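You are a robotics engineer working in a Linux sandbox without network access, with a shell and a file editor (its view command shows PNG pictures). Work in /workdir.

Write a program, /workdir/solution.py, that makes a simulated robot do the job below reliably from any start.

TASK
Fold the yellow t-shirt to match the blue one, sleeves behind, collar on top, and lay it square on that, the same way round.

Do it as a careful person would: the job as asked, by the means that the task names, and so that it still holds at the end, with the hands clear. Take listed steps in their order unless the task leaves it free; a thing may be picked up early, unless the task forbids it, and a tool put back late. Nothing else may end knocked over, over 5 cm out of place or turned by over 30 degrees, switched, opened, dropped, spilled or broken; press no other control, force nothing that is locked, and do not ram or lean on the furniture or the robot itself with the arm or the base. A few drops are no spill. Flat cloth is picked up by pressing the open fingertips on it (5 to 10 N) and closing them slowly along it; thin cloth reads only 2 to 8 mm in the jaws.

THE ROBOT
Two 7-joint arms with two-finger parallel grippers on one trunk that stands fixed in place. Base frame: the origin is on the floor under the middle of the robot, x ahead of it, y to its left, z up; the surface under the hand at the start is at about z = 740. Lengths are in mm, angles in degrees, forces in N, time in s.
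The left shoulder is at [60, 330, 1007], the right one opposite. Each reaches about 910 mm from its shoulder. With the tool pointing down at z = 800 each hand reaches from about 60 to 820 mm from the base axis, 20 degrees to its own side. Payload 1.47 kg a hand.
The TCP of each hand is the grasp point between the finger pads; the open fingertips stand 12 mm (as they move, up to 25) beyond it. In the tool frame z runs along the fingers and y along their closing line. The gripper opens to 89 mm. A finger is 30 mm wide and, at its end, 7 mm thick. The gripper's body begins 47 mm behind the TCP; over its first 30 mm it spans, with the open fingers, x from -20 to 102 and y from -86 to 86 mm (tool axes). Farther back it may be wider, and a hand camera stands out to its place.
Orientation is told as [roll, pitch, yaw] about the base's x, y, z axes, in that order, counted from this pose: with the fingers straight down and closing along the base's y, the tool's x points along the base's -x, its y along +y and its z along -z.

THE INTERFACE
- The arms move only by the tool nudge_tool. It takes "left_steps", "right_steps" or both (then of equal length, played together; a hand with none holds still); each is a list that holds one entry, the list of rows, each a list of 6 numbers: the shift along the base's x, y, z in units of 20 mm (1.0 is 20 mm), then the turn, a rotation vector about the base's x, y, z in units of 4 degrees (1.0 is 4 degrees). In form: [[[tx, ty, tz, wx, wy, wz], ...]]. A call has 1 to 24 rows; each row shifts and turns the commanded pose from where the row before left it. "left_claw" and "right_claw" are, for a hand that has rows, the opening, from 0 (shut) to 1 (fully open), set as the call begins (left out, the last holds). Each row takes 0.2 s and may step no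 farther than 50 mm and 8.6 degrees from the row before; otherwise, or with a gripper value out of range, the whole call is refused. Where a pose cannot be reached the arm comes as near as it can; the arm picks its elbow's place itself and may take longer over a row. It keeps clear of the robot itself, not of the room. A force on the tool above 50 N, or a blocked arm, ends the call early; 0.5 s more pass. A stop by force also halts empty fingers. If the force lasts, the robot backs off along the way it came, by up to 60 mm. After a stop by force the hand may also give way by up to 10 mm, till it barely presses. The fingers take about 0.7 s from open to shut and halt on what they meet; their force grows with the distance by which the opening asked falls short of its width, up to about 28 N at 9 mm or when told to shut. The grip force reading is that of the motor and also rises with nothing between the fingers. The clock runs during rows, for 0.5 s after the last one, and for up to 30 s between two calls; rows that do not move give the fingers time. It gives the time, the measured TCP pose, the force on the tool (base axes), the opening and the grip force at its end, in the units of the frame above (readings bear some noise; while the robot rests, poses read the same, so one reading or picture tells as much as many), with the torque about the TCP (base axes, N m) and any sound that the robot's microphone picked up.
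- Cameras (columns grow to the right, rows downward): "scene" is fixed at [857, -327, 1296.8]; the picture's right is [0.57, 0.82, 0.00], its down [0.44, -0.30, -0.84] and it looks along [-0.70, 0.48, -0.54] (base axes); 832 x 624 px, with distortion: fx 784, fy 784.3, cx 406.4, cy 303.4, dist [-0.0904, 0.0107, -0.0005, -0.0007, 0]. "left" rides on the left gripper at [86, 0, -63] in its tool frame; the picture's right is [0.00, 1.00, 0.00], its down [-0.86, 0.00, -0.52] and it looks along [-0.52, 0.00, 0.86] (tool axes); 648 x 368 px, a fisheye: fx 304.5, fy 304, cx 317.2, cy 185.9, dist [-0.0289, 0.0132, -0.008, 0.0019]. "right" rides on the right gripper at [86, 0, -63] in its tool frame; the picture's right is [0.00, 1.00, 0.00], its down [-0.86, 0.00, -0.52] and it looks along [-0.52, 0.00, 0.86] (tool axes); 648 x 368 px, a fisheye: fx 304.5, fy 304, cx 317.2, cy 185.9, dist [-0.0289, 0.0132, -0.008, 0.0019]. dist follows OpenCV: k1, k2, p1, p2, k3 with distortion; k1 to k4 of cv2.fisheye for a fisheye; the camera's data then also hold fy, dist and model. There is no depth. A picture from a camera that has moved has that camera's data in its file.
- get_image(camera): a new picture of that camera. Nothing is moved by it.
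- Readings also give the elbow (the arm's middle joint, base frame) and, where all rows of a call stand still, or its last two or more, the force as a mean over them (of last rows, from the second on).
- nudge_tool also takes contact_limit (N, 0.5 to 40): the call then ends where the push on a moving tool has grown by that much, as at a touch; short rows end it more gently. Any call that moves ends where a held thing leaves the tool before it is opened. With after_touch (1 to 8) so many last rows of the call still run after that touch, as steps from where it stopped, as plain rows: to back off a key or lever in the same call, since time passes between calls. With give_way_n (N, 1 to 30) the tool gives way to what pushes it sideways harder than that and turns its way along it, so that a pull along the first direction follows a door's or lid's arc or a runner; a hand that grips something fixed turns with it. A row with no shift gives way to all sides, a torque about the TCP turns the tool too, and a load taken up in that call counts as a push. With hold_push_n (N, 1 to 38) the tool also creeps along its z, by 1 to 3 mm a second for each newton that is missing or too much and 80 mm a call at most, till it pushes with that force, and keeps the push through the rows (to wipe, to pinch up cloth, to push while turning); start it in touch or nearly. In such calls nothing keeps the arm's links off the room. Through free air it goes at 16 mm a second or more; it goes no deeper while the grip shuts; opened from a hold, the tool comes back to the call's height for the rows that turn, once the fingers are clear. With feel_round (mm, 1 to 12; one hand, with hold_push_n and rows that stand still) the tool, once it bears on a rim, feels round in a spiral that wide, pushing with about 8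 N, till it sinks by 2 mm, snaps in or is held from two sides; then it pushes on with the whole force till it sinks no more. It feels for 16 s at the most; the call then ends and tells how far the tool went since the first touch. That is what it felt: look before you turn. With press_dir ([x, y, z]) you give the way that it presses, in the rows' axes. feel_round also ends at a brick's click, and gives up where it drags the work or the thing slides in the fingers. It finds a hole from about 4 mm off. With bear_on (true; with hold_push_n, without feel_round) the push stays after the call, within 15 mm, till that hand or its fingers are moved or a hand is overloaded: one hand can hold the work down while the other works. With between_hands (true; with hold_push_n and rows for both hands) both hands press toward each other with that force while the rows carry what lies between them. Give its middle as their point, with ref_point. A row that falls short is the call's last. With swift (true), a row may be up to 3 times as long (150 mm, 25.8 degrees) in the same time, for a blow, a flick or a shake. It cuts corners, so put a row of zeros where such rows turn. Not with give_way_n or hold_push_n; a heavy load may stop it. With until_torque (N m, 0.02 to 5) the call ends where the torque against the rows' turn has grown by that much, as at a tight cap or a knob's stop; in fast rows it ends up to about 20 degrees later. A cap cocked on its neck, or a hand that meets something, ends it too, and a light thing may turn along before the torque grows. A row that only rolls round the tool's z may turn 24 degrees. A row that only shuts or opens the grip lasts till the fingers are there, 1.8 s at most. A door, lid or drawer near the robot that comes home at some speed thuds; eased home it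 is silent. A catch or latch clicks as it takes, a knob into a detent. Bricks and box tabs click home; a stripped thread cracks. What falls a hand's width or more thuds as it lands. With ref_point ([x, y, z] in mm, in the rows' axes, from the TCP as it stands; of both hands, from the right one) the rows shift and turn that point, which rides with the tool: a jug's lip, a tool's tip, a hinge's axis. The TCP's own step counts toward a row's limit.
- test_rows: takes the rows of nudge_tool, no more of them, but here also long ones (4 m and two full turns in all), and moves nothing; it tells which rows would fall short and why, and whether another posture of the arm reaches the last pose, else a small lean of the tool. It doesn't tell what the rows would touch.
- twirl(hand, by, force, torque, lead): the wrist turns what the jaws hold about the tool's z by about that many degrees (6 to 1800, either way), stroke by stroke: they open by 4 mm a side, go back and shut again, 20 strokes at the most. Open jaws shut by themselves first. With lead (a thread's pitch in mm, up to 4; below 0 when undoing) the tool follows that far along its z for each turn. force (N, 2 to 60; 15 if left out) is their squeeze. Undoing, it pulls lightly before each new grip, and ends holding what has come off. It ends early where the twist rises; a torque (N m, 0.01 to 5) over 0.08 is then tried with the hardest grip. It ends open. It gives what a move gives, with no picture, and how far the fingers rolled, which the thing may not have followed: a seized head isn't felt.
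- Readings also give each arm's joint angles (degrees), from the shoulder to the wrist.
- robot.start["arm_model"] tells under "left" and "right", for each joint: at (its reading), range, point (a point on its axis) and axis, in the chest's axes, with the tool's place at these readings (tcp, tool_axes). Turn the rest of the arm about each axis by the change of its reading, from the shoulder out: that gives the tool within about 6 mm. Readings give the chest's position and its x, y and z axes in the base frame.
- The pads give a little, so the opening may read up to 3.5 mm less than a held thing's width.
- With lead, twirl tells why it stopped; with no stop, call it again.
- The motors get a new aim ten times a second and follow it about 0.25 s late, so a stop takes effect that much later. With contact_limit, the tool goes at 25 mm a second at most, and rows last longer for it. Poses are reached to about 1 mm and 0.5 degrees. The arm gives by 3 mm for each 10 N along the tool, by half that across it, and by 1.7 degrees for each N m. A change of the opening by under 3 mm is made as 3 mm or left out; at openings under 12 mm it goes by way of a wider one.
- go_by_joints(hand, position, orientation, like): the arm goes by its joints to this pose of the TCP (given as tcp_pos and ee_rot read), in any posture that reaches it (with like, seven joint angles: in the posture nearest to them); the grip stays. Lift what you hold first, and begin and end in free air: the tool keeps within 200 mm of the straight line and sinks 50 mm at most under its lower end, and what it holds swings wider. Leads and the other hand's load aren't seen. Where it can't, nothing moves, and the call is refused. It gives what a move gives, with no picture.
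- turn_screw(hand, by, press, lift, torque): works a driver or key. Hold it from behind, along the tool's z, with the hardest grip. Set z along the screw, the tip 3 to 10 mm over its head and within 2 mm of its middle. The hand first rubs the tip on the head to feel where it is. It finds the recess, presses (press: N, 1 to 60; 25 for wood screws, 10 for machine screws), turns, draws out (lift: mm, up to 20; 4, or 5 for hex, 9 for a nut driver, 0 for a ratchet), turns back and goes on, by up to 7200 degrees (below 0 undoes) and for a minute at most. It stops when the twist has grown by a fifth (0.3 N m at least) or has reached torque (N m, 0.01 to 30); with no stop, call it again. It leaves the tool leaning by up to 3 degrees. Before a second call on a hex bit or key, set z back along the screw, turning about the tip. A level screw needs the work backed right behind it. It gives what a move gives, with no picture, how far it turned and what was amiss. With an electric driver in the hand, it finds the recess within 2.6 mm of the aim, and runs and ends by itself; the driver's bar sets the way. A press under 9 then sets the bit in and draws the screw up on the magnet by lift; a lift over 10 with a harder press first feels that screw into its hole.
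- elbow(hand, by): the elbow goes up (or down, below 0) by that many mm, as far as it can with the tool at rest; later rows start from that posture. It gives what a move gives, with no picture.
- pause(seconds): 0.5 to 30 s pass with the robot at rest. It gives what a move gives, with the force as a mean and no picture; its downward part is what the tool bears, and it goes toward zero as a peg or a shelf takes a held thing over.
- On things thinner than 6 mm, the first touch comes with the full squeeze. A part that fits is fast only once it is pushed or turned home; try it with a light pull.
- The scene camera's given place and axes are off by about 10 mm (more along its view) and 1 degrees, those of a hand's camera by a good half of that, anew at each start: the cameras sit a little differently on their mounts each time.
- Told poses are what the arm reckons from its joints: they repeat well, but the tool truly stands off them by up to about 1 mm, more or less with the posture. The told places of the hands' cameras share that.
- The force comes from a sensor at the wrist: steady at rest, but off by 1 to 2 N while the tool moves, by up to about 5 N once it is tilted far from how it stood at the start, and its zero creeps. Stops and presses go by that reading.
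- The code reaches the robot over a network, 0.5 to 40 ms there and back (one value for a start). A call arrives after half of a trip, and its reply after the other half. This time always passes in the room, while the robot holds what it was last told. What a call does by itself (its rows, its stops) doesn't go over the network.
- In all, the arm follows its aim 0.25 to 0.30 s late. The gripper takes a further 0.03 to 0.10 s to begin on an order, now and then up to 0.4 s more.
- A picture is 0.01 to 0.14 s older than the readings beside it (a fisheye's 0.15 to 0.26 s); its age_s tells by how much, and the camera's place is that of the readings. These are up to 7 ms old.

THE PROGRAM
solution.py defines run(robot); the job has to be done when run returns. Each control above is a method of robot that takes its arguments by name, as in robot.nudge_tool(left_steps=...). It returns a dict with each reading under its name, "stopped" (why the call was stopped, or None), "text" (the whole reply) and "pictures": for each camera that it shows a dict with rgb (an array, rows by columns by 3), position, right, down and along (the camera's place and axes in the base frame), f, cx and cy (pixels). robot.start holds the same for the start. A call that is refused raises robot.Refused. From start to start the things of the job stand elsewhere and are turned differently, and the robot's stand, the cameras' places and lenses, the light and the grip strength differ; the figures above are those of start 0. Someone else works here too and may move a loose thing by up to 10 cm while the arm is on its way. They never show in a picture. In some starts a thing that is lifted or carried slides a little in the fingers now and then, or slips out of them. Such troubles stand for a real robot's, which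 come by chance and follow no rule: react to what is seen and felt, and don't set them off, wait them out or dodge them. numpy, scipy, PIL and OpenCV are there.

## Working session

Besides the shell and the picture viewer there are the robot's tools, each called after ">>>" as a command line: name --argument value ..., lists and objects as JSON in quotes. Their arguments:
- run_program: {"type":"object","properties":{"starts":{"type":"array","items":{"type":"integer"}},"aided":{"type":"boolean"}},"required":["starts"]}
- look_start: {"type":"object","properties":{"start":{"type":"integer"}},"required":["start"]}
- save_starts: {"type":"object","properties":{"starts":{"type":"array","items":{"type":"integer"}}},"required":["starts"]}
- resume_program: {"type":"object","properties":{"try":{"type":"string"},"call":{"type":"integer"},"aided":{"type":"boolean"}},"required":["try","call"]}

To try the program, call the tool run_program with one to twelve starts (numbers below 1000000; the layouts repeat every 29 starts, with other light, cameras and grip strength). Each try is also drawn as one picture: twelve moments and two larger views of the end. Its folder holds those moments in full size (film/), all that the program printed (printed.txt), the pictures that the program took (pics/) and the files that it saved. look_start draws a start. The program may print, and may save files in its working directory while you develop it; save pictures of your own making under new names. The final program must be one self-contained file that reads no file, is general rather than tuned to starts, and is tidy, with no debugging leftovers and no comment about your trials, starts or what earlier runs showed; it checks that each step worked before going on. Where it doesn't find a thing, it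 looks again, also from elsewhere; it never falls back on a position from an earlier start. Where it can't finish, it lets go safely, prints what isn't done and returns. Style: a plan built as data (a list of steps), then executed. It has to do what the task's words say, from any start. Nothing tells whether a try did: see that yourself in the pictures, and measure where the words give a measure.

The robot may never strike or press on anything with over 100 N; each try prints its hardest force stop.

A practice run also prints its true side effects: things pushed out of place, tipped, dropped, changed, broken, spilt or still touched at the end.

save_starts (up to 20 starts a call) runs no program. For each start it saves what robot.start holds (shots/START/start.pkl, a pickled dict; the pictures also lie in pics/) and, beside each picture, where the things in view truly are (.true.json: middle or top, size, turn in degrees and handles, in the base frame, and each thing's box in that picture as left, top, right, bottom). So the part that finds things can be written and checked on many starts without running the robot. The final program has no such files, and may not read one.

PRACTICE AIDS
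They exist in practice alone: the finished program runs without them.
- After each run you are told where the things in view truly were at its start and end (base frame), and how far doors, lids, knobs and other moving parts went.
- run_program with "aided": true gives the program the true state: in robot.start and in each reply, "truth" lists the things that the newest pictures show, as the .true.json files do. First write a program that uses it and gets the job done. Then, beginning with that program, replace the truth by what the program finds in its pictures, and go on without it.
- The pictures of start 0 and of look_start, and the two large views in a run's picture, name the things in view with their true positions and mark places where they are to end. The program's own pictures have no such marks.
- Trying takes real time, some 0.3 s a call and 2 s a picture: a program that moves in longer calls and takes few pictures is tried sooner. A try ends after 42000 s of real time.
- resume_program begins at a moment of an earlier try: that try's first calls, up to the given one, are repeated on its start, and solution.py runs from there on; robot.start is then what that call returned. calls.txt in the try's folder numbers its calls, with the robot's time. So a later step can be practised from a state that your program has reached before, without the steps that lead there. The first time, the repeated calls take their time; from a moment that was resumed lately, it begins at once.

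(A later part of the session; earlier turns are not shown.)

View /workdir/view/s.jpg

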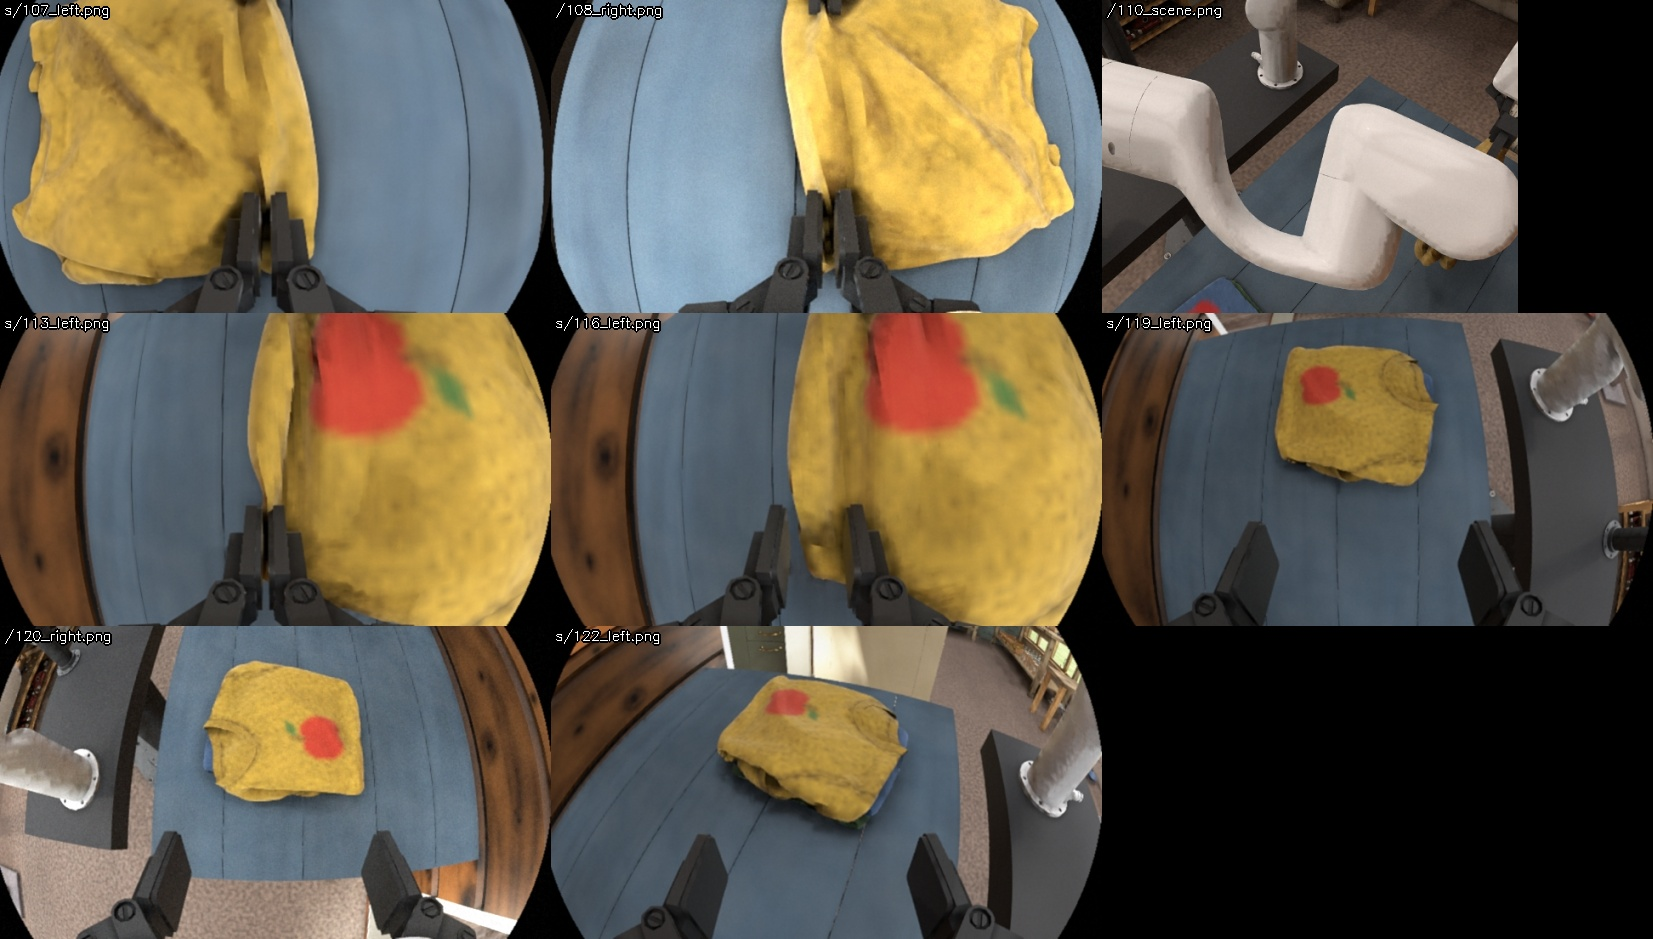

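```bash
cd /workdir && ls && ls runs | tail -20 && wc -l parts/* && cat solution.py && cat dev.py && cat build.py
```

```text
__pycache__
build.py
dev.py
exp
lib0.py
lib1.py
lib2.py
main.py
parts
pics
runs
shots
solution.py
start0
tools
view
011_start9
012_start9
013_start9
014_start9
015_start9
016_start9
017_start9
018_start9
019_start0
019_start1
019_start11
019_start2
019_start6
019_start9
020_start0
020_start1
020_start11
020_start2
020_start6
020_start9
   53 parts/0_head.py
  238 parts/1_motion.py
  266 parts/2_vision.py
  339 parts/3_job.py
  896 total
import sys; sys.path.insert(0,'/workdir')
from dev import *
def run(robot):
    j=Dev(robot); trail=35 if start_no() in (0,1,6) else 0
    try:
        j.look_round(); j.work=j.work_place(); j.say('table',j.near,j.arms.wall,j.left,'pile',np.round(j.pile.origin),round(j.pile.angle),'work',j.work)
        j.survey(j.cloth.middle)
        for k in range(5):
            try: j.spread()
            except Mishap as e:
                j.say('MISHAP',e); j.arms.holding=HANDS; j.arms.release(.5)
            j.survey(j.work.at(215)); ok=j.is_spread(); j.save(f'a{k}')
            if ok: break
        else: return
        j.fold_side(1,trail); j.survey(j.shirt.at(215)); j.is_folded(1); j.save('b')
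        j.fold_side(-1,trail); j.survey(j.shirt.at(215)); j.is_folded(1,-1); j.save('c')
        j.fold_hem(); j.survey(j.shirt.at(100)); j.is_packet(); j.save('d')
        j.stack(); j.is_stacked(); j.photograph({'left':pitched(j.pile.at(-60,210),900,j.pile.angle-75,70)})
    except Mishap as e:
        j.say('MISHAP',e); print('MISHAP',e)
"""dev wrapper: logs the calls of main.Job"""
import sys, os, time, pickle, traceback
sys.path.insert(0,'/workdir')
import main
from main import *
class Proxy:
    def __init__(s,robot):
        s.r=robot; s.start=robot.start; s.Refused=robot.Refused; s.f=open('log.txt','a'); s.t0=time.time(); s.n=0; s.arms=None
    def say(s,*a): print(*a,file=s.f,flush=True)
    def __getattr__(s,name):
        def call(**kw):
            r=getattr(s.r,name)(**kw); s.n+=1
            tag='/'.join(f.name for f in traceback.extract_stack()[:-1] if f.filename.endswith('main.py') and f.name not in('send','play','<listcomp>','run','stay'))
            if name=='get_image': s.say(f'#{s.n} pic',tag,sorted(os.listdir('pics'))[-1]); return r
            A=Arms.__new__(Arms); A.reading=r; P=A.poses()
            if name!='go_by_joints' or 'left_grip_width' in r:
              s.say(f"#{s.n} [{time.time()-s.t0:4.0f} {r['clock']:5.1f}] {tag}",*[f"| {' '.join(str(int(round(v))) for v in P[h])} F{r[h+'_ft_force'][2]:.0f} w{r[h+'_grip_width']:.1f} J{','.join(str(int(round(v))) for v in np.array(r[h+'_joint angles'])[[0,1,2,6]])}" for h in HANDS],(r['stopped'] or '')[:60],*[(k+': '+str(v))[:150] for k,v in r.items() if 'reach' in k or 'sound' in k or 'clear' in k])
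            return r
        return call
def px(p): return tuple(np.round(to_cell(p)[::-1]).astype(int).tolist())
class Dev(Job):
    def __init__(s,robot):
        s.p=Proxy(robot); s.k=0; super().__init__(s.p); s.say=s.p.say
    def cloth_in(s,pictures,height,share):
        c=super().cloth_in(pictures,height,share); s.k+=1
        V=[overhead(p,height) for p in pictures]
        w=[cv2.distanceTransform(v.seen.astype('u1'),cv2.DIST_L2,3)[...,None]**3+1e-6 for v in V]
        im=(sum(v.rgb*x for v,x in zip(V,w))/sum(w)).astype('u1')
        pickle.dump(dict(im=im,outline=None if c is None else c.outline,print=None if c is None else np.packbits(c.print),n=s.p.n),open(f'seen{s.k:02d}.pkl','wb'))
        if c is not None:
            f,ms=c.as_spread(); s.say(f'   seen{s.k:02d} area {c.area/100:.0f} up {c.face_up} hem {c.hem()[0]:.1f} fit {np.abs(ms).mean():.1f} {np.round(f.origin)} {wrap(f.angle):.0f}')
        return c
    def note(s,name,**facts):
        f=lambda v: f'{np.round(v.origin).tolist()}@{wrap(v.angle):.1f}' if isinstance(v,Frame) else np.round(np.asarray(v,float)).astype(int).tolist()
        s.say('   NOTE',name,*[f'{k}={f(v)}' for k,v in facts.items()])
    def pic(s,c): s.robot.get_image(camera=c)
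    def save(s,name):
        d={k:v for k,v in s.__dict__.items() if k not in('robot','arms','p','say','k')}; d['wall']=s.arms.wall
        pickle.dump(d,open(name+'.state','wb')); s.say('== saved',name,'after call',s.p.n)
    def load(s,path):
        d=pickle.load(open('/workdir/runs/'+path+'.state','rb')); s.arms.wall=d.pop('wall'); s.__dict__.update(d)
def start_no(): return int(os.getcwd().split('start')[-1])
def variant():
    n=int(open('/tmp/variant').read()); open('/tmp/variant','w').write(str(n+1)); return n
import glob
src='\n\n'.join(open(f).read().rstrip('\n')+'\n' for f in sorted(glob.glob('/workdir/parts/[0-9]_*.py')))
open('/workdir/main.py','w').write(src)
```

```bash
cd /workdir && cat parts/0_head.py parts/1_motion.py
```

```text
"""Fold the yellow t-shirt like the blue one and lay it square on that one.

The shirt is spread face down with its collar toward the robot, its sides are
folded in, its hem is folded up, and the packet is lifted by the fold and turned
over onto the pile. Lengths are in mm and angles in degrees, in the base frame.
"""
from collections import namedtuple
from itertools import permutations, product

import cv2
import numpy as np
from scipy import ndimage
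from scipy.optimize import least_squares
from scipy.spatial.transform import Rotation

HANDS = ("left", "right")
SIDE = {"left": 1, "right": -1}
TABLE = 740.0                     # height of the table top
PILE_TOP = TABLE + 40.0


class Mishap(Exception):
    """A step did not work out."""


def unit(angle):
    return np.array([np.cos(np.radians(angle)), np.sin(np.radians(angle))])


def bearing(vector):
    return np.degrees(np.arctan2(vector[1], vector[0]))


def wrap(angle, period=360):
    return (angle + period / 2) % period - period / 2


def norm(vectors):
    return np.linalg.norm(vectors, axis=-1)


class Frame(namedtuple("Frame", "origin angle")):
    """A place on the table, with an axis and a cross axis to the left of it."""

    def at(self, along, across=0.0):
        return (self.origin + np.multiply.outer(along, unit(self.angle))
                + np.multiply.outer(across, unit(self.angle + 90)))

    def moved(self, along, across=0.0, turn=0.0):
        return Frame(self.at(along, across), self.angle + turn)

    def local(self, points):
        return (points - self.origin) @ np.array([unit(self.angle), unit(self.angle + 90)]).T
# ---------------------------------------------------------------- postures
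# A pose is [x, y, z, heading, lean x, lean y]: the fingertips' place, the way
# that the hand's camera side faces, and the way and angle by which the fingers
# lean from straight down. An aim is a pose and how freely its heading, its
# pitch (lean along the heading) and its roll (lean across it) may give.

SHOULDER = {hand: np.array([60.0, 330.0 * SIDE[hand], 1007.0]) for hand in HANDS}
TIP, WRIST, WRIST_OFFSET = 24.5, 271.3, 76.0   # from the tips: TCP, wrist joint
UPPER_ARM, FOREARM = 297.7, 351.2
SHORTEST, LONGEST = 245.0, 628.0               # usable span, shoulder to wrist
LOOSE, PINCHING, FIRM = (45, 35, 35), (14, 25, 6), (4, 4, 4)
HAND_BALLS = np.array([(0, 0, -20, 22), (0, 42, -70, 24), (0, -42, -70, 24),
                       (0, 18, -120, 42), (0, -18, -120, 42), (0, 0, -170, 46),
                       (86, 0, -87, 28), (-68, 0, -130, 32), (0, 0, -225, 48),
                       (0, 0, -271, 54)], float)
RADII = np.r_[HAND_BALLS[:, 3], 58, 58, 58, 68, 65]
COLUMNS = np.array([(60, y, z) for y in (-330, 330) for z in (790, 890, 990)], float)


def aim(point, z, heading, lean=(0, 0), slack=LOOSE):
    return np.r_[point[:2], z, heading, lean, slack].astype(float)


def raised(pose, height, slack=LOOSE):
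    return aim(pose, pose[2] + height, pose[3], pose[4:6], slack)


def azimuth(hand, point):
    return bearing(point[:2] - SHOULDER[hand][:2])


def easiest(hand, point, heading):
    """Of the two headings with the same closing line, the one nearer to outward."""
    outward = azimuth(hand, point)
    return outward + wrap(heading - outward, 180)


def tool_axes(pose):
    c, s = unit(pose[3])
    lean = cv2.Rodrigues(np.radians([pose[5], -pose[4], 0.0]))[0]
    return lean @ np.array([[c, s, 0], [s, -c, 0], [0, 0, -1]])


def arm_shape(hand, pose):
    """The span from shoulder to wrist, and the centres of balls that cover the arm."""
    axes, shoulder = tool_axes(pose), SHOULDER[hand]
    reach = pose[:3] - WRIST * axes[:, 2] - shoulder
    aside = reach - (reach @ axes[:, 2]) * axes[:, 2]
    reach = reach - aside * min(1.0, WRIST_OFFSET / (norm(aside) + 1e-6))
    span = norm(reach)
    along = min((span ** 2 + UPPER_ARM ** 2 - FOREARM ** 2) / (2 * span), UPPER_ARM)
    up = np.array([0, 0, 1.0]) - reach * reach[2] / span ** 2
    elbow = reach * along / span + up / norm(up) * np.sqrt(max(UPPER_ARM ** 2 - along ** 2, 0))
    links = [reach + (elbow - reach) * part for part in (0, 0.3, 0.65, 1)] + [elbow / 2]
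    return span, np.vstack([pose[:3] + HAND_BALLS[:, :3] @ axes.T, shoulder + links])


def posture(aims, poses, longest=LONGEST, wall=1e4):
    """Poses at the aims' places, turned as little as reach and clearance need."""
    moving = list(aims)
    resting = {hand: arm_shape(hand, poses[hand])[1] for hand in HANDS if hand not in aims}
    before = np.concatenate([poses[hand][3:6] for hand in moving])

    def faults(turns):
        balls, terms = dict(resting), [(turns - before) / 150]
        for hand, turn in zip(moving, turns.reshape(-1, 3)):
            wish = aims[hand]
            span, centres = arm_shape(hand, np.r_[wish[:3], turn])
            balls[hand], body, radii = centres, centres[1:10], RADII[1:10]
            lean = turn[1:] - wish[4:6]
            off = [turn[0] - wish[3], lean @ unit(turn[0]), lean @ unit(turn[0] + 90)]
            limits = np.r_[span - longest, SHORTEST - span,
                           abs(turn[0] - azimuth(hand, wish)) - 135,
                           TABLE + 12 + radii - body[:, 2], body[:, 0] + radii + 25 - wall,
                           (radii[:, None] + 90 - norm(body[:, None] - COLUMNS)).max(1)]
            terms += [off / wish[6:], np.maximum(limits, 0) / 1.5]
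        gaps = norm(balls["left"][:, None] - balls["right"]) - RADII[:, None] - RADII
        return np.concatenate(terms + [np.maximum(18 - gaps, 0).ravel() / 2.5])

    wished = np.concatenate([aims[hand][3:6] for hand in moving])
    fit = least_squares(faults, (wished + before) / 2, xtol=1e-3, ftol=1e-3, max_nfev=40)
    found = {hand: np.r_[aims[hand][:3], turn] for hand, turn in zip(moving, fit.x.reshape(-1, 3))}
    return {**poses, **found}


def rows_between(start, end, count):
    poses = np.linspace(start, end, count + 1)
    axes = np.array([tool_axes(pose) for pose in poses])
    turns = Rotation.from_matrix(axes[1:] @ axes[:-1].transpose(0, 2, 1)).as_rotvec(degrees=True)
    return np.c_[np.diff(poses[:, :3] - TIP * axes[:, :, 2], axis=0) / 20, turns / 4]


# ------------------------------------------------------------------ moving

class Arms:
    """Both arms: planned moves, pinching and letting go."""

    def __init__(self, robot):
        self.robot = robot
        self.reading = robot.pause(seconds=0.5)
        self.holding = ()
        self.wall = 1e4

    def poses(self):
        found = {}
        for hand in HANDS:
            turn = Rotation.from_euler("xyz", self.reading[hand + "_ee_rot"], degrees=True)
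            camera, fingers = turn.apply([[-1, 0, 0], [0, 0, -1]])
            tips = self.reading[hand + "_tcp_pos"] + TIP * fingers
            lean = unit(bearing(fingers)) * np.degrees(np.arccos(np.clip(-fingers[2], -1, 1)))
            upright = Rotation.from_rotvec([-lean[1], lean[0], 0], degrees=True).apply(camera)
            outward = azimuth(hand, tips)
            found[hand] = np.r_[tips, outward + wrap(bearing(upright) - outward), lean]
        return found

    def send(self, rows, claw=None, **options):
        for hand in rows:
            options[hand + "_steps"] = [np.asarray(rows[hand], float).tolist()]
            if claw is not None:
                options[hand + "_claw"] = claw
        self.reading = self.robot.nudge_tool(**options)

    def stay(self, hands, count=1, **options):
        self.send({hand: np.zeros((count, 6)) for hand in hands}, **options)

    def check_grip(self):
        for hand in self.holding:
            if self.reading[hand + "_grip_width"] < 0.9:
                raise Mishap(f"the {hand} hand has no hold of the cloth")

    def plan(self, path, longest):
        """Postures along a list of {hand: aim}, each with the index of the aim ahead."""
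        poses = self.poses()
        last = {hand: np.r_[poses[hand], wish[6:]] for hand, wish in path[0].items()}
        planned = [(0, poses)]
        for index, aims in enumerate(path):
            aims = {hand: wish.copy() for hand, wish in aims.items()}
            for hand, wish in aims.items():
                usual = 0.85 * azimuth(hand, wish) + 0.15 * last[hand][3]
                wish[3] = usual + wrap(wish[3] - usual)
            count = int(max(norm(aims[hand][:3] - last[hand][:3]) for hand in aims) // 130) + 1
            for part in np.arange(1, count + 1) / count:
                between = {hand: last[hand] + (aims[hand] - last[hand]) * part for hand in aims}
                poses = posture(between, poses, longest, self.wall)
                planned.append((index, poses))
            last = aims
        return planned

    def play(self, planned, hands, step, settle, options):
        """Run planned postures; if an arm falls short, give the index of the aim ahead."""
        turn = 24 if options.get("swift") else 8.2
        rows, ahead, places = [], [], []
        for (_, start), (index, end) in zip(planned, planned[1:]):
            count = 1
            while True:
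                leg = np.stack([rows_between(start[hand], end[hand], count) for hand in hands], 1)
                if norm(leg[..., :3]).max() * 20 <= step and norm(leg[..., 3:]).max() * 4 <= turn:
                    break
                count += 1
            rows += list(leg)
            ahead += [index] * count
            places += list(np.linspace([start[hand][:3] for hand in hands],
                                       [end[hand][:3] for hand in hands], count + 1)[1:])
        rows = np.array(rows + [0 * rows[0]] * settle)
        for first in range(0, len(rows), 24):
            self.send(dict(zip(hands, rows[first:first + 24].transpose(1, 0, 2))), **options)
            self.check_grip()
            if self.reading["stopped"]:
                if "contact_limit" in options:
                    return None
                raise Mishap(f"a move was stopped: {self.reading['stopped']}")
            if any("out of reach" in key for key in self.reading):
                misses = norm(places - np.array([self.poses()[hand][:3] for hand in hands])).max(1)
                first = min(first, len(ahead) - 1)
                return ahead[first + misses[first:first + 24].argmin()] if misses[-1] > 6 else None
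        return None

    def move(self, path, step=46, settle=0, **options):
        """Follow a list of {hand: aim}. Where an arm falls short, plan the rest more modestly."""
        hands = list(path[0])
        for attempt in range(4):
            ahead = self.play(self.plan(path, LONGEST - 8 * attempt), hands, step, settle, options)
            if ahead is None:
                return
            path = path[min(ahead + (attempt > 0), len(path) - 1):]
        if max(norm(self.poses()[hand][:3] - path[-1][hand][:3]) for hand in hands) > 25:
            raise Mishap("a place is out of reach")

    def rest(self):
        """Take each hand to its own side, with the arm untwisted."""
        poses = self.poses()
        if min(pose[2] for pose in poses.values()) < TABLE + 130:
            self.move([{hand: raised(pose, max(TABLE + 150 - pose[2], 0))
                        for hand, pose in poses.items()}])
        for hand in sorted(HANDS, key=lambda hand: poses[hand][0]):
            place = np.array([520.0, 560.0 * SIDE[hand], 1000.0])
            outward = azimuth(hand, place)
            self.reading = self.robot.go_by_joints(
                hand=hand, position=(place + [0, 0, TIP]).tolist(),
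                orientation=[0.0, 0.0, float(wrap(outward + 180))],
                like=[-SIDE[hand] * outward, 15, 0, 90, 0, 75, 0])

    def hover(self, aims, opening):
        """Bring the open hands over the aims; give the poses in which the tips touch there."""
        level = posture(aims, {**self.poses(), **{hand: aims[hand][:6] for hand in aims}},
                        LONGEST - 4, self.wall)
        touch = {}
        for hand in aims:
            pose = level[hand]
            pitch, roll = pose[4:] @ unit(pose[3]), pose[4:] @ unit(pose[3] + 90)
            corner = np.abs(np.sin(np.radians([pitch, roll]))) @ [14.7, 44.5 * opening + 7]
            touch[hand] = pose + np.r_[unit(pose[3]) * np.clip(pitch * 0.3, -5, 5), corner, 0, 0, 0]
        self.move([{hand: raised(pose, 120, PINCHING) for hand, pose in touch.items()}],
                  claw=opening, settle=1)
        return touch

    def pinch(self, touch, thickness):
        """Press the open fingertips on the cloth and close them along it."""
        self.move([{hand: raised(pose, thickness + gap, FIRM) for hand, pose in touch.items()}
                   for gap in (25, 0)])
        press = dict(hold_push_n=7, press_dir=[0, 0, -1])
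        for _ in range(4):
            self.stay(touch, 3, **press)
            if min(self.reading[hand + "_ft_force"][2] for hand in touch) > 2.5:
                break
        self.stay(touch, 2, claw=0, **press)
        self.holding = tuple(touch)
        self.check_grip()
        return self.poses()

    def release(self, opening=0.25, back=35):
        """Open a little and draw the fingers off the cloth lengthwise."""
        hands, self.holding = self.holding, ()
        self.stay(hands, claw=opening)
        clear = {hand: pose - np.r_[back * tool_axes(pose)[:, 2], 0, 0, 0]
                 for hand, pose in self.poses().items() if hand in hands}
        self.move([{hand: raised(pose, 0, FIRM) for hand, pose in clear.items()},
                   {hand: raised(pose, 110) for hand, pose in clear.items()}], step=35)
```

```bash
cd /workdir && cat parts/2_vision.py
```

```text
# ------------------------------------------------------------------ seeing
# Pictures are resampled onto a level grid: rows run along x, columns along y.

CELL = 1.5
GRID = np.stack(np.meshgrid(np.arange(130, 1040, CELL), np.arange(-700, 850, CELL),
                            indexing="ij"), -1).astype(np.float32)
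Overhead = namedtuple("Overhead", "rgb seen red green")   # red, green: log R/G, log G/B


def to_place(cells):
    return GRID[0, 0] + np.asarray(cells, float) * CELL


def to_cell(places):
    return (np.asarray(places) - GRID[0, 0]) / CELL


def disc(radius):
    return cv2.getStructuringElement(cv2.MORPH_ELLIPSE, (2 * int(radius / CELL) + 1,) * 2)


def filled(polygon):
    cells = np.round(to_cell(polygon)[:, ::-1]).astype(np.int32)
    return cv2.fillPoly(np.zeros(GRID.shape[:2], np.uint8), [cells], 1) > 0


def largest_outline(mask):
    """The outline of the largest patch, as places 2 mm apart, or None."""
    mask = cv2.morphologyEx(mask.astype(np.uint8), cv2.MORPH_OPEN, disc(3))
    mask = cv2.morphologyEx(mask, cv2.MORPH_CLOSE, disc(4.5))
    contours = cv2.findContours(mask, cv2.RETR_EXTERNAL, cv2.CHAIN_APPROX_NONE)[0]
    contour = max(contours, key=cv2.contourArea, default=None)
    if contour is None or cv2.contourArea(contour) * CELL ** 2 < 8000:
        return None
    line = ndimage.gaussian_filter1d(to_place(contour[:, 0, ::-1]), 1.5, axis=0, mode="wrap")
    return resampled(line, 2.0)


def resampled(polygon, spacing):
    closed = np.vstack([polygon, polygon[:1]])
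    run = np.r_[0, np.cumsum(norm(np.diff(closed, axis=0)))]
    return np.c_[tuple(np.interp(np.arange(0, run[-1], spacing), run, part) for part in closed.T)]


def camera_axes(picture):
    return np.array([picture["right"], picture["down"], picture["along"]]).T


def overhead(picture, height):
    """What a hand's camera shows of the level at this height, without its open fingers."""
    offset = np.dstack([GRID, np.full(GRID.shape[:2], height)]) - picture["position"]
    x, y, z = np.moveaxis((offset @ camera_axes(picture)).astype(np.float32), -1, 0)
    radius = np.hypot(x, y) + 1e-6
    angle = np.arctan2(radius, z)
    scale = angle * np.polyval(np.r_[picture["dist"][::-1], 1], angle ** 2) / radius
    column = (picture["f"] * x * scale + picture["cx"]).astype(np.float32)
    row = (picture["fy"] * y * scale + picture["cy"]).astype(np.float32)
    rows, columns = picture["rgb"].shape[:2]
    middle = np.abs(column - columns / 2)
    below = row - 0.62 * rows
    fingers = (below > 0) & (middle > 85 - 0.1 * below) & (middle < 170 + 1.2 * below)
    seen = (angle < 1.0) & (row > 1) & (row < rows - 2) & (middle < columns / 2 - 2) & ~fingers
    rgb = cv2.remap(picture["rgb"], column, row, cv2.INTER_LINEAR).astype(np.float32)
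    logs = np.log(cv2.GaussianBlur(rgb, (0, 0), 0.8) + 4)
    return Overhead(rgb, seen, logs[..., 0] - logs[..., 1], logs[..., 1] - logs[..., 2])


def matching_places(first, second, half=12, search=24):
    """Pairs of cells that show the same patch in two (texture, seen) views."""
    (a, seen_a), (b, seen_b), edge = first, second, half + search
    both = (seen_a & seen_b).astype(np.uint8)
    both[:edge] = both[-edge:] = both[:, :edge] = both[:, -edge:] = 0
    features = cv2.goodFeaturesToTrack(a[..., 0].copy(), 90, 0.01, 10, mask=both, blockSize=11)
    for j, i in [] if features is None else features.reshape(-1, 2).astype(int):
        score = cv2.matchTemplate(b[i - edge:i + edge + 1, j - edge:j + edge + 1],
                                  a[i - half:i + half + 1, j - half:j + half + 1],
                                  cv2.TM_CCOEFF_NORMED)
        m, n = np.unravel_index(score.argmax(), score.shape)
        best = score[m, n]
        if best < 0.8 or not (0 < m < 2 * search and 0 < n < 2 * search):
            continue
        peak = [(low - high) / (2 * (low + high - 2 * best) - 1e-9)
                for low, _, high in (score[m - 1:m + 2, n], score[m, n - 1:n + 2])]
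        score[max(m - 3, 0):m + 4, max(n - 3, 0):n + 4] = -1
        if score.max() < best - 0.06:
            yield (i, j), (i + m - search + peak[0], j + n - search + peak[1])


def mount_errors(pictures, height=TABLE + 15):
    """How each camera truly sits: the shift and turn that make matching rays meet."""
    views = []
    for picture in pictures:
        view = overhead(picture, height)
        logs = np.log(cv2.GaussianBlur(view.rgb, (0, 0), 1) + 12)
        views.append((logs - cv2.GaussianBlur(logs, (0, 0), 10),
                      cv2.erode(view.seen.astype(np.uint8), disc(22)) > 0))
    matches = [((a, b), cells) for a in range(len(views)) for b in range(a)
               for cells in matching_places(views[a], views[b])]
    if len(matches) < 60:
        raise Mishap("the pictures have too little in common")
    shots, cells = (np.array(part) for part in zip(*matches))
    eyes = np.array([picture["position"] for picture in pictures])[shots]
    axes = np.array([camera_axes(picture) for picture in pictures])[shots]
    owner = np.array([HANDS.index(picture["hand"]) for picture in pictures])[shots]
    rays = np.dstack([to_place(cells), np.full(shots.shape, height)]) - eyes
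    rays = np.einsum("nsji,nsj->nsi", axes, rays)
    usual = np.array([4, 4, 4] + [np.radians(0.5)] * 3)

    def gaps(errors):
        errors = errors.reshape(2, 6) * usual
        turns = Rotation.from_rotvec(errors[:, 3:]).as_matrix()[owner]
        starts = eyes + np.einsum("nsij,nsj->nsi", axes, errors[owner, :3])
        ways = np.einsum("nsij,nsj->nsi", axes @ turns, rays)
        across = np.cross(ways[:, 0], ways[:, 1])
        return np.sum((starts[:, 1] - starts[:, 0]) * across, 1) / (norm(across) + 1e-9)

    errors = np.zeros(12)
    for scale in (6, 2, 1):
        errors = least_squares(lambda e: np.r_[gaps(e) / scale, e], errors, loss="cauchy").x
    return dict(zip(HANDS, errors.reshape(2, 6) * usual))


def corrected(picture, error):
    axes = camera_axes(picture)
    right, down, along = (axes @ Rotation.from_rotvec(error[3:]).as_matrix()).T
    return {**picture, "position": picture["position"] + axes @ error[:3],
            "right": right, "down": down, "along": along}


def agreed(masks, views, share):
    """Where more than this share of the views that see a cell have it in their mask."""
    votes = sum((mask & view.seen).astype(int) for mask, view in zip(masks, views))
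    return votes > share * sum(view.seen.astype(int) for view in views)


def is_yellow(view, tint):
    return (view.green - tint[1] > 0.48) & (view.red - tint[0] > 0.1)


def is_blue(view, tint):
    return view.green - tint[1] < -0.08


def is_print(view, tint):
    return (view.red - tint[0] > 0.7) & (view.green - tint[1] < 0.45)


def table_bounds(views, tints):
    """The near, far, right and left edges of the table."""
    top = agreed([(np.abs(view.red - tint[0]) < 0.12) & (np.abs(view.green - tint[1]) < 0.12)
                  for view, tint in zip(views, tints)], views, 0.5)
    outline = largest_outline(cv2.morphologyEx(top.astype(np.uint8), cv2.MORPH_OPEN, disc(15)))
    if outline is None:
        raise Mishap("the table is not to be seen")
    top = filled(cv2.convexHull(outline.astype(np.float32))[:, 0])
    rows, columns = (np.flatnonzero(count > 0.55 * count.max()) for count in (top.sum(1), top.sum(0)))
    (near, right), (far, left) = to_place([(rows[0], columns[0]), (rows[-1], columns[-1])])
    return near, far, right, left


def box_of(outline, toward):
    """The frame and size (length, width) of a boxy outline, its axis nearest to a bearing."""
    def spread(angle):
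        local = Frame(outline.mean(0), angle).local(outline)
        low, high = np.percentile(local, [6, 94], axis=0)
        return np.minimum(np.abs(np.c_[local - low, local - high]).min(1), 6).mean()

    frame = Frame(outline.mean(0), min(toward + np.arange(-40, 40.1, 0.5), key=spread))
    local = frame.local(outline)
    low, high = local.min(0), local.max(0)
    low[1], high[1] = np.percentile(local[:, 1], [8, 92])
    return Frame(frame.at(*(low + high) / 2), frame.angle), high - low


def rectangle(frame, size, margin=0.0):
    corners = np.array([(1, 1), (1, -1), (-1, -1), (-1, 1)]) * (np.asarray(size) / 2 + margin)
    return frame.at(*corners.T)


# ----------------------------------------------------------- reading the shirt
# Half of the spread shirt: (way from the collar end, half width).

HALF_SHIRT = np.array([(14, 0), (2, 46), (22, 72), (46, 122), (80, 182), (170, 195),
                       (180, 154), (428, 156), (428, 0)], float)
LENGTH, HEM = 428.0, 312.0
SHIRT = resampled(np.vstack([HALF_SHIRT, HALF_SHIRT[-2:0:-1] * [1, -1]]), 8.0)
IS_COLLAR = SHIRT[:, 0] < 25
IS_SLEEVE = (SHIRT[:, 0] >= 25) & (SHIRT[:, 0] < 200)
IS_SIDE = (SHIRT[:, 0] >= 200) & (SHIRT[:, 0] < LENGTH - 35)
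Corner = namedtuple("Corner", "place outward angle")


class Cloth:
    """The yellow shirt as seen from above."""

    def __init__(self, outline, print_mask):
        self.outline = outline
        self.mask = filled(outline)
        self.middle = to_place(ndimage.center_of_mass(self.mask))
        self.area = self.mask.sum() * CELL ** 2
        self.print = print_mask & self.mask
        self.face_up = self.print.sum() * CELL ** 2 > 120
        inside, outside = (cv2.distanceTransform(part.astype(np.uint8), cv2.DIST_L2, 5)
                           for part in (self.mask, ~self.mask))
        self.depths = (inside - outside) * CELL

    def depth(self, places):
        """How far places lie inside the outline."""
        return ndimage.map_coordinates(self.depths, to_cell(places).T, order=1, mode="nearest")

    def corners(self, arm=14):
        line = self.outline
        back, on = np.roll(line, arm, 0) - line, np.roll(line, -arm, 0) - line
        angles = np.degrees(np.arccos(np.clip(np.sum(back * on, 1) / norm(back) / norm(on), -1, 1)))
        angles[self.depth(line + (back + on) / 2) < 0] = 180
        sharpest = ndimage.minimum_filter1d(angles, 2 * arm + 1, mode="wrap") == angles
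        return [Corner(line[i], bearing(-back[i] - on[i]), angles[i])
                for i in np.flatnonzero(sharpest & (angles < 165))]

    def fitted(self, frame, points, weights):
        """The frame nearby in which these points lie best on the outline, and their misses."""
        def misses(shift):
            return self.depth(Frame(frame.origin + shift[:2], frame.angle + shift[2]).at(*points.T))

        shift = least_squares(lambda shift: misses(shift) * weights, np.full(3, 0.5), loss="soft_l1",
                              f_scale=3, diff_step=0.05, max_nfev=30).x
        return Frame(frame.origin + shift[:2], frame.angle + shift[2]), misses(shift)

    def as_spread(self):
        """The frame (collar end, toward the hem) of the best fitting spread shirt, and its misses."""
        weights = np.where(IS_COLLAR | IS_SIDE, 1.0, 0.08)
        guesses = [Frame(self.middle - unit(angle) * 0.55 * LENGTH, angle) for angle in range(0, 360, 10)]
        guesses.sort(key=lambda frame: np.abs(self.depth(frame.at(*SHIRT.T)) * weights).mean())
        return min((self.fitted(frame, SHIRT, weights) for frame in guesses[:6]),
                   key=lambda fit: np.abs(fit[1] * weights).mean())

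    def hem(self):
        """The frame and the corners (left of its axis first) most like the hem's, and the miss."""
        shape = SHIRT[SHIRT[:, 0] > LENGTH - 160] - [LENGTH, 0]
        found = [(np.inf, None)]
        for first, second in permutations(self.corners(), 2):
            span = norm(first.place - second.place)
            frame = Frame((first.place + second.place) / 2, bearing(first.place - second.place) - 90)
            if 0.86 < span / HEM < 1.08 and frame.local(self.middle)[0] < -60:
                misses = self.fitted(frame, shape * [1, (span + 10) / HEM], 1)[1]
                found.append((np.sqrt(np.mean(misses ** 2)), (first, second)))
        return min(found, key=lambda pair: pair[0])

    def farthest(self, angle):
        """The corner that stands out most toward a bearing."""
        return max(self.corners(), key=lambda corner: corner.place @ unit(angle) - corner.angle / 4)

    def ends(self):
        """The two corners that lie farthest apart."""
        return max(permutations(self.corners(), 2),
                   key=lambda two: norm(two[0].place - two[1].place))

    def extent(self, start, angle):
        """How far the cloth extends from a place toward a bearing."""
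        ways = np.arange(0, 480.0)
        inside = np.flatnonzero(self.depth(Frame(start, angle).at(ways)) > 0)
        return ways[inside[-1]] if len(inside) else 0.0

    def widths(self, frame, alongs, side):
        """How far the cloth extends to one side of a frame's axis."""
        return np.array([self.extent(frame.at(along), frame.angle + 90 * side) for along in alongs])
```

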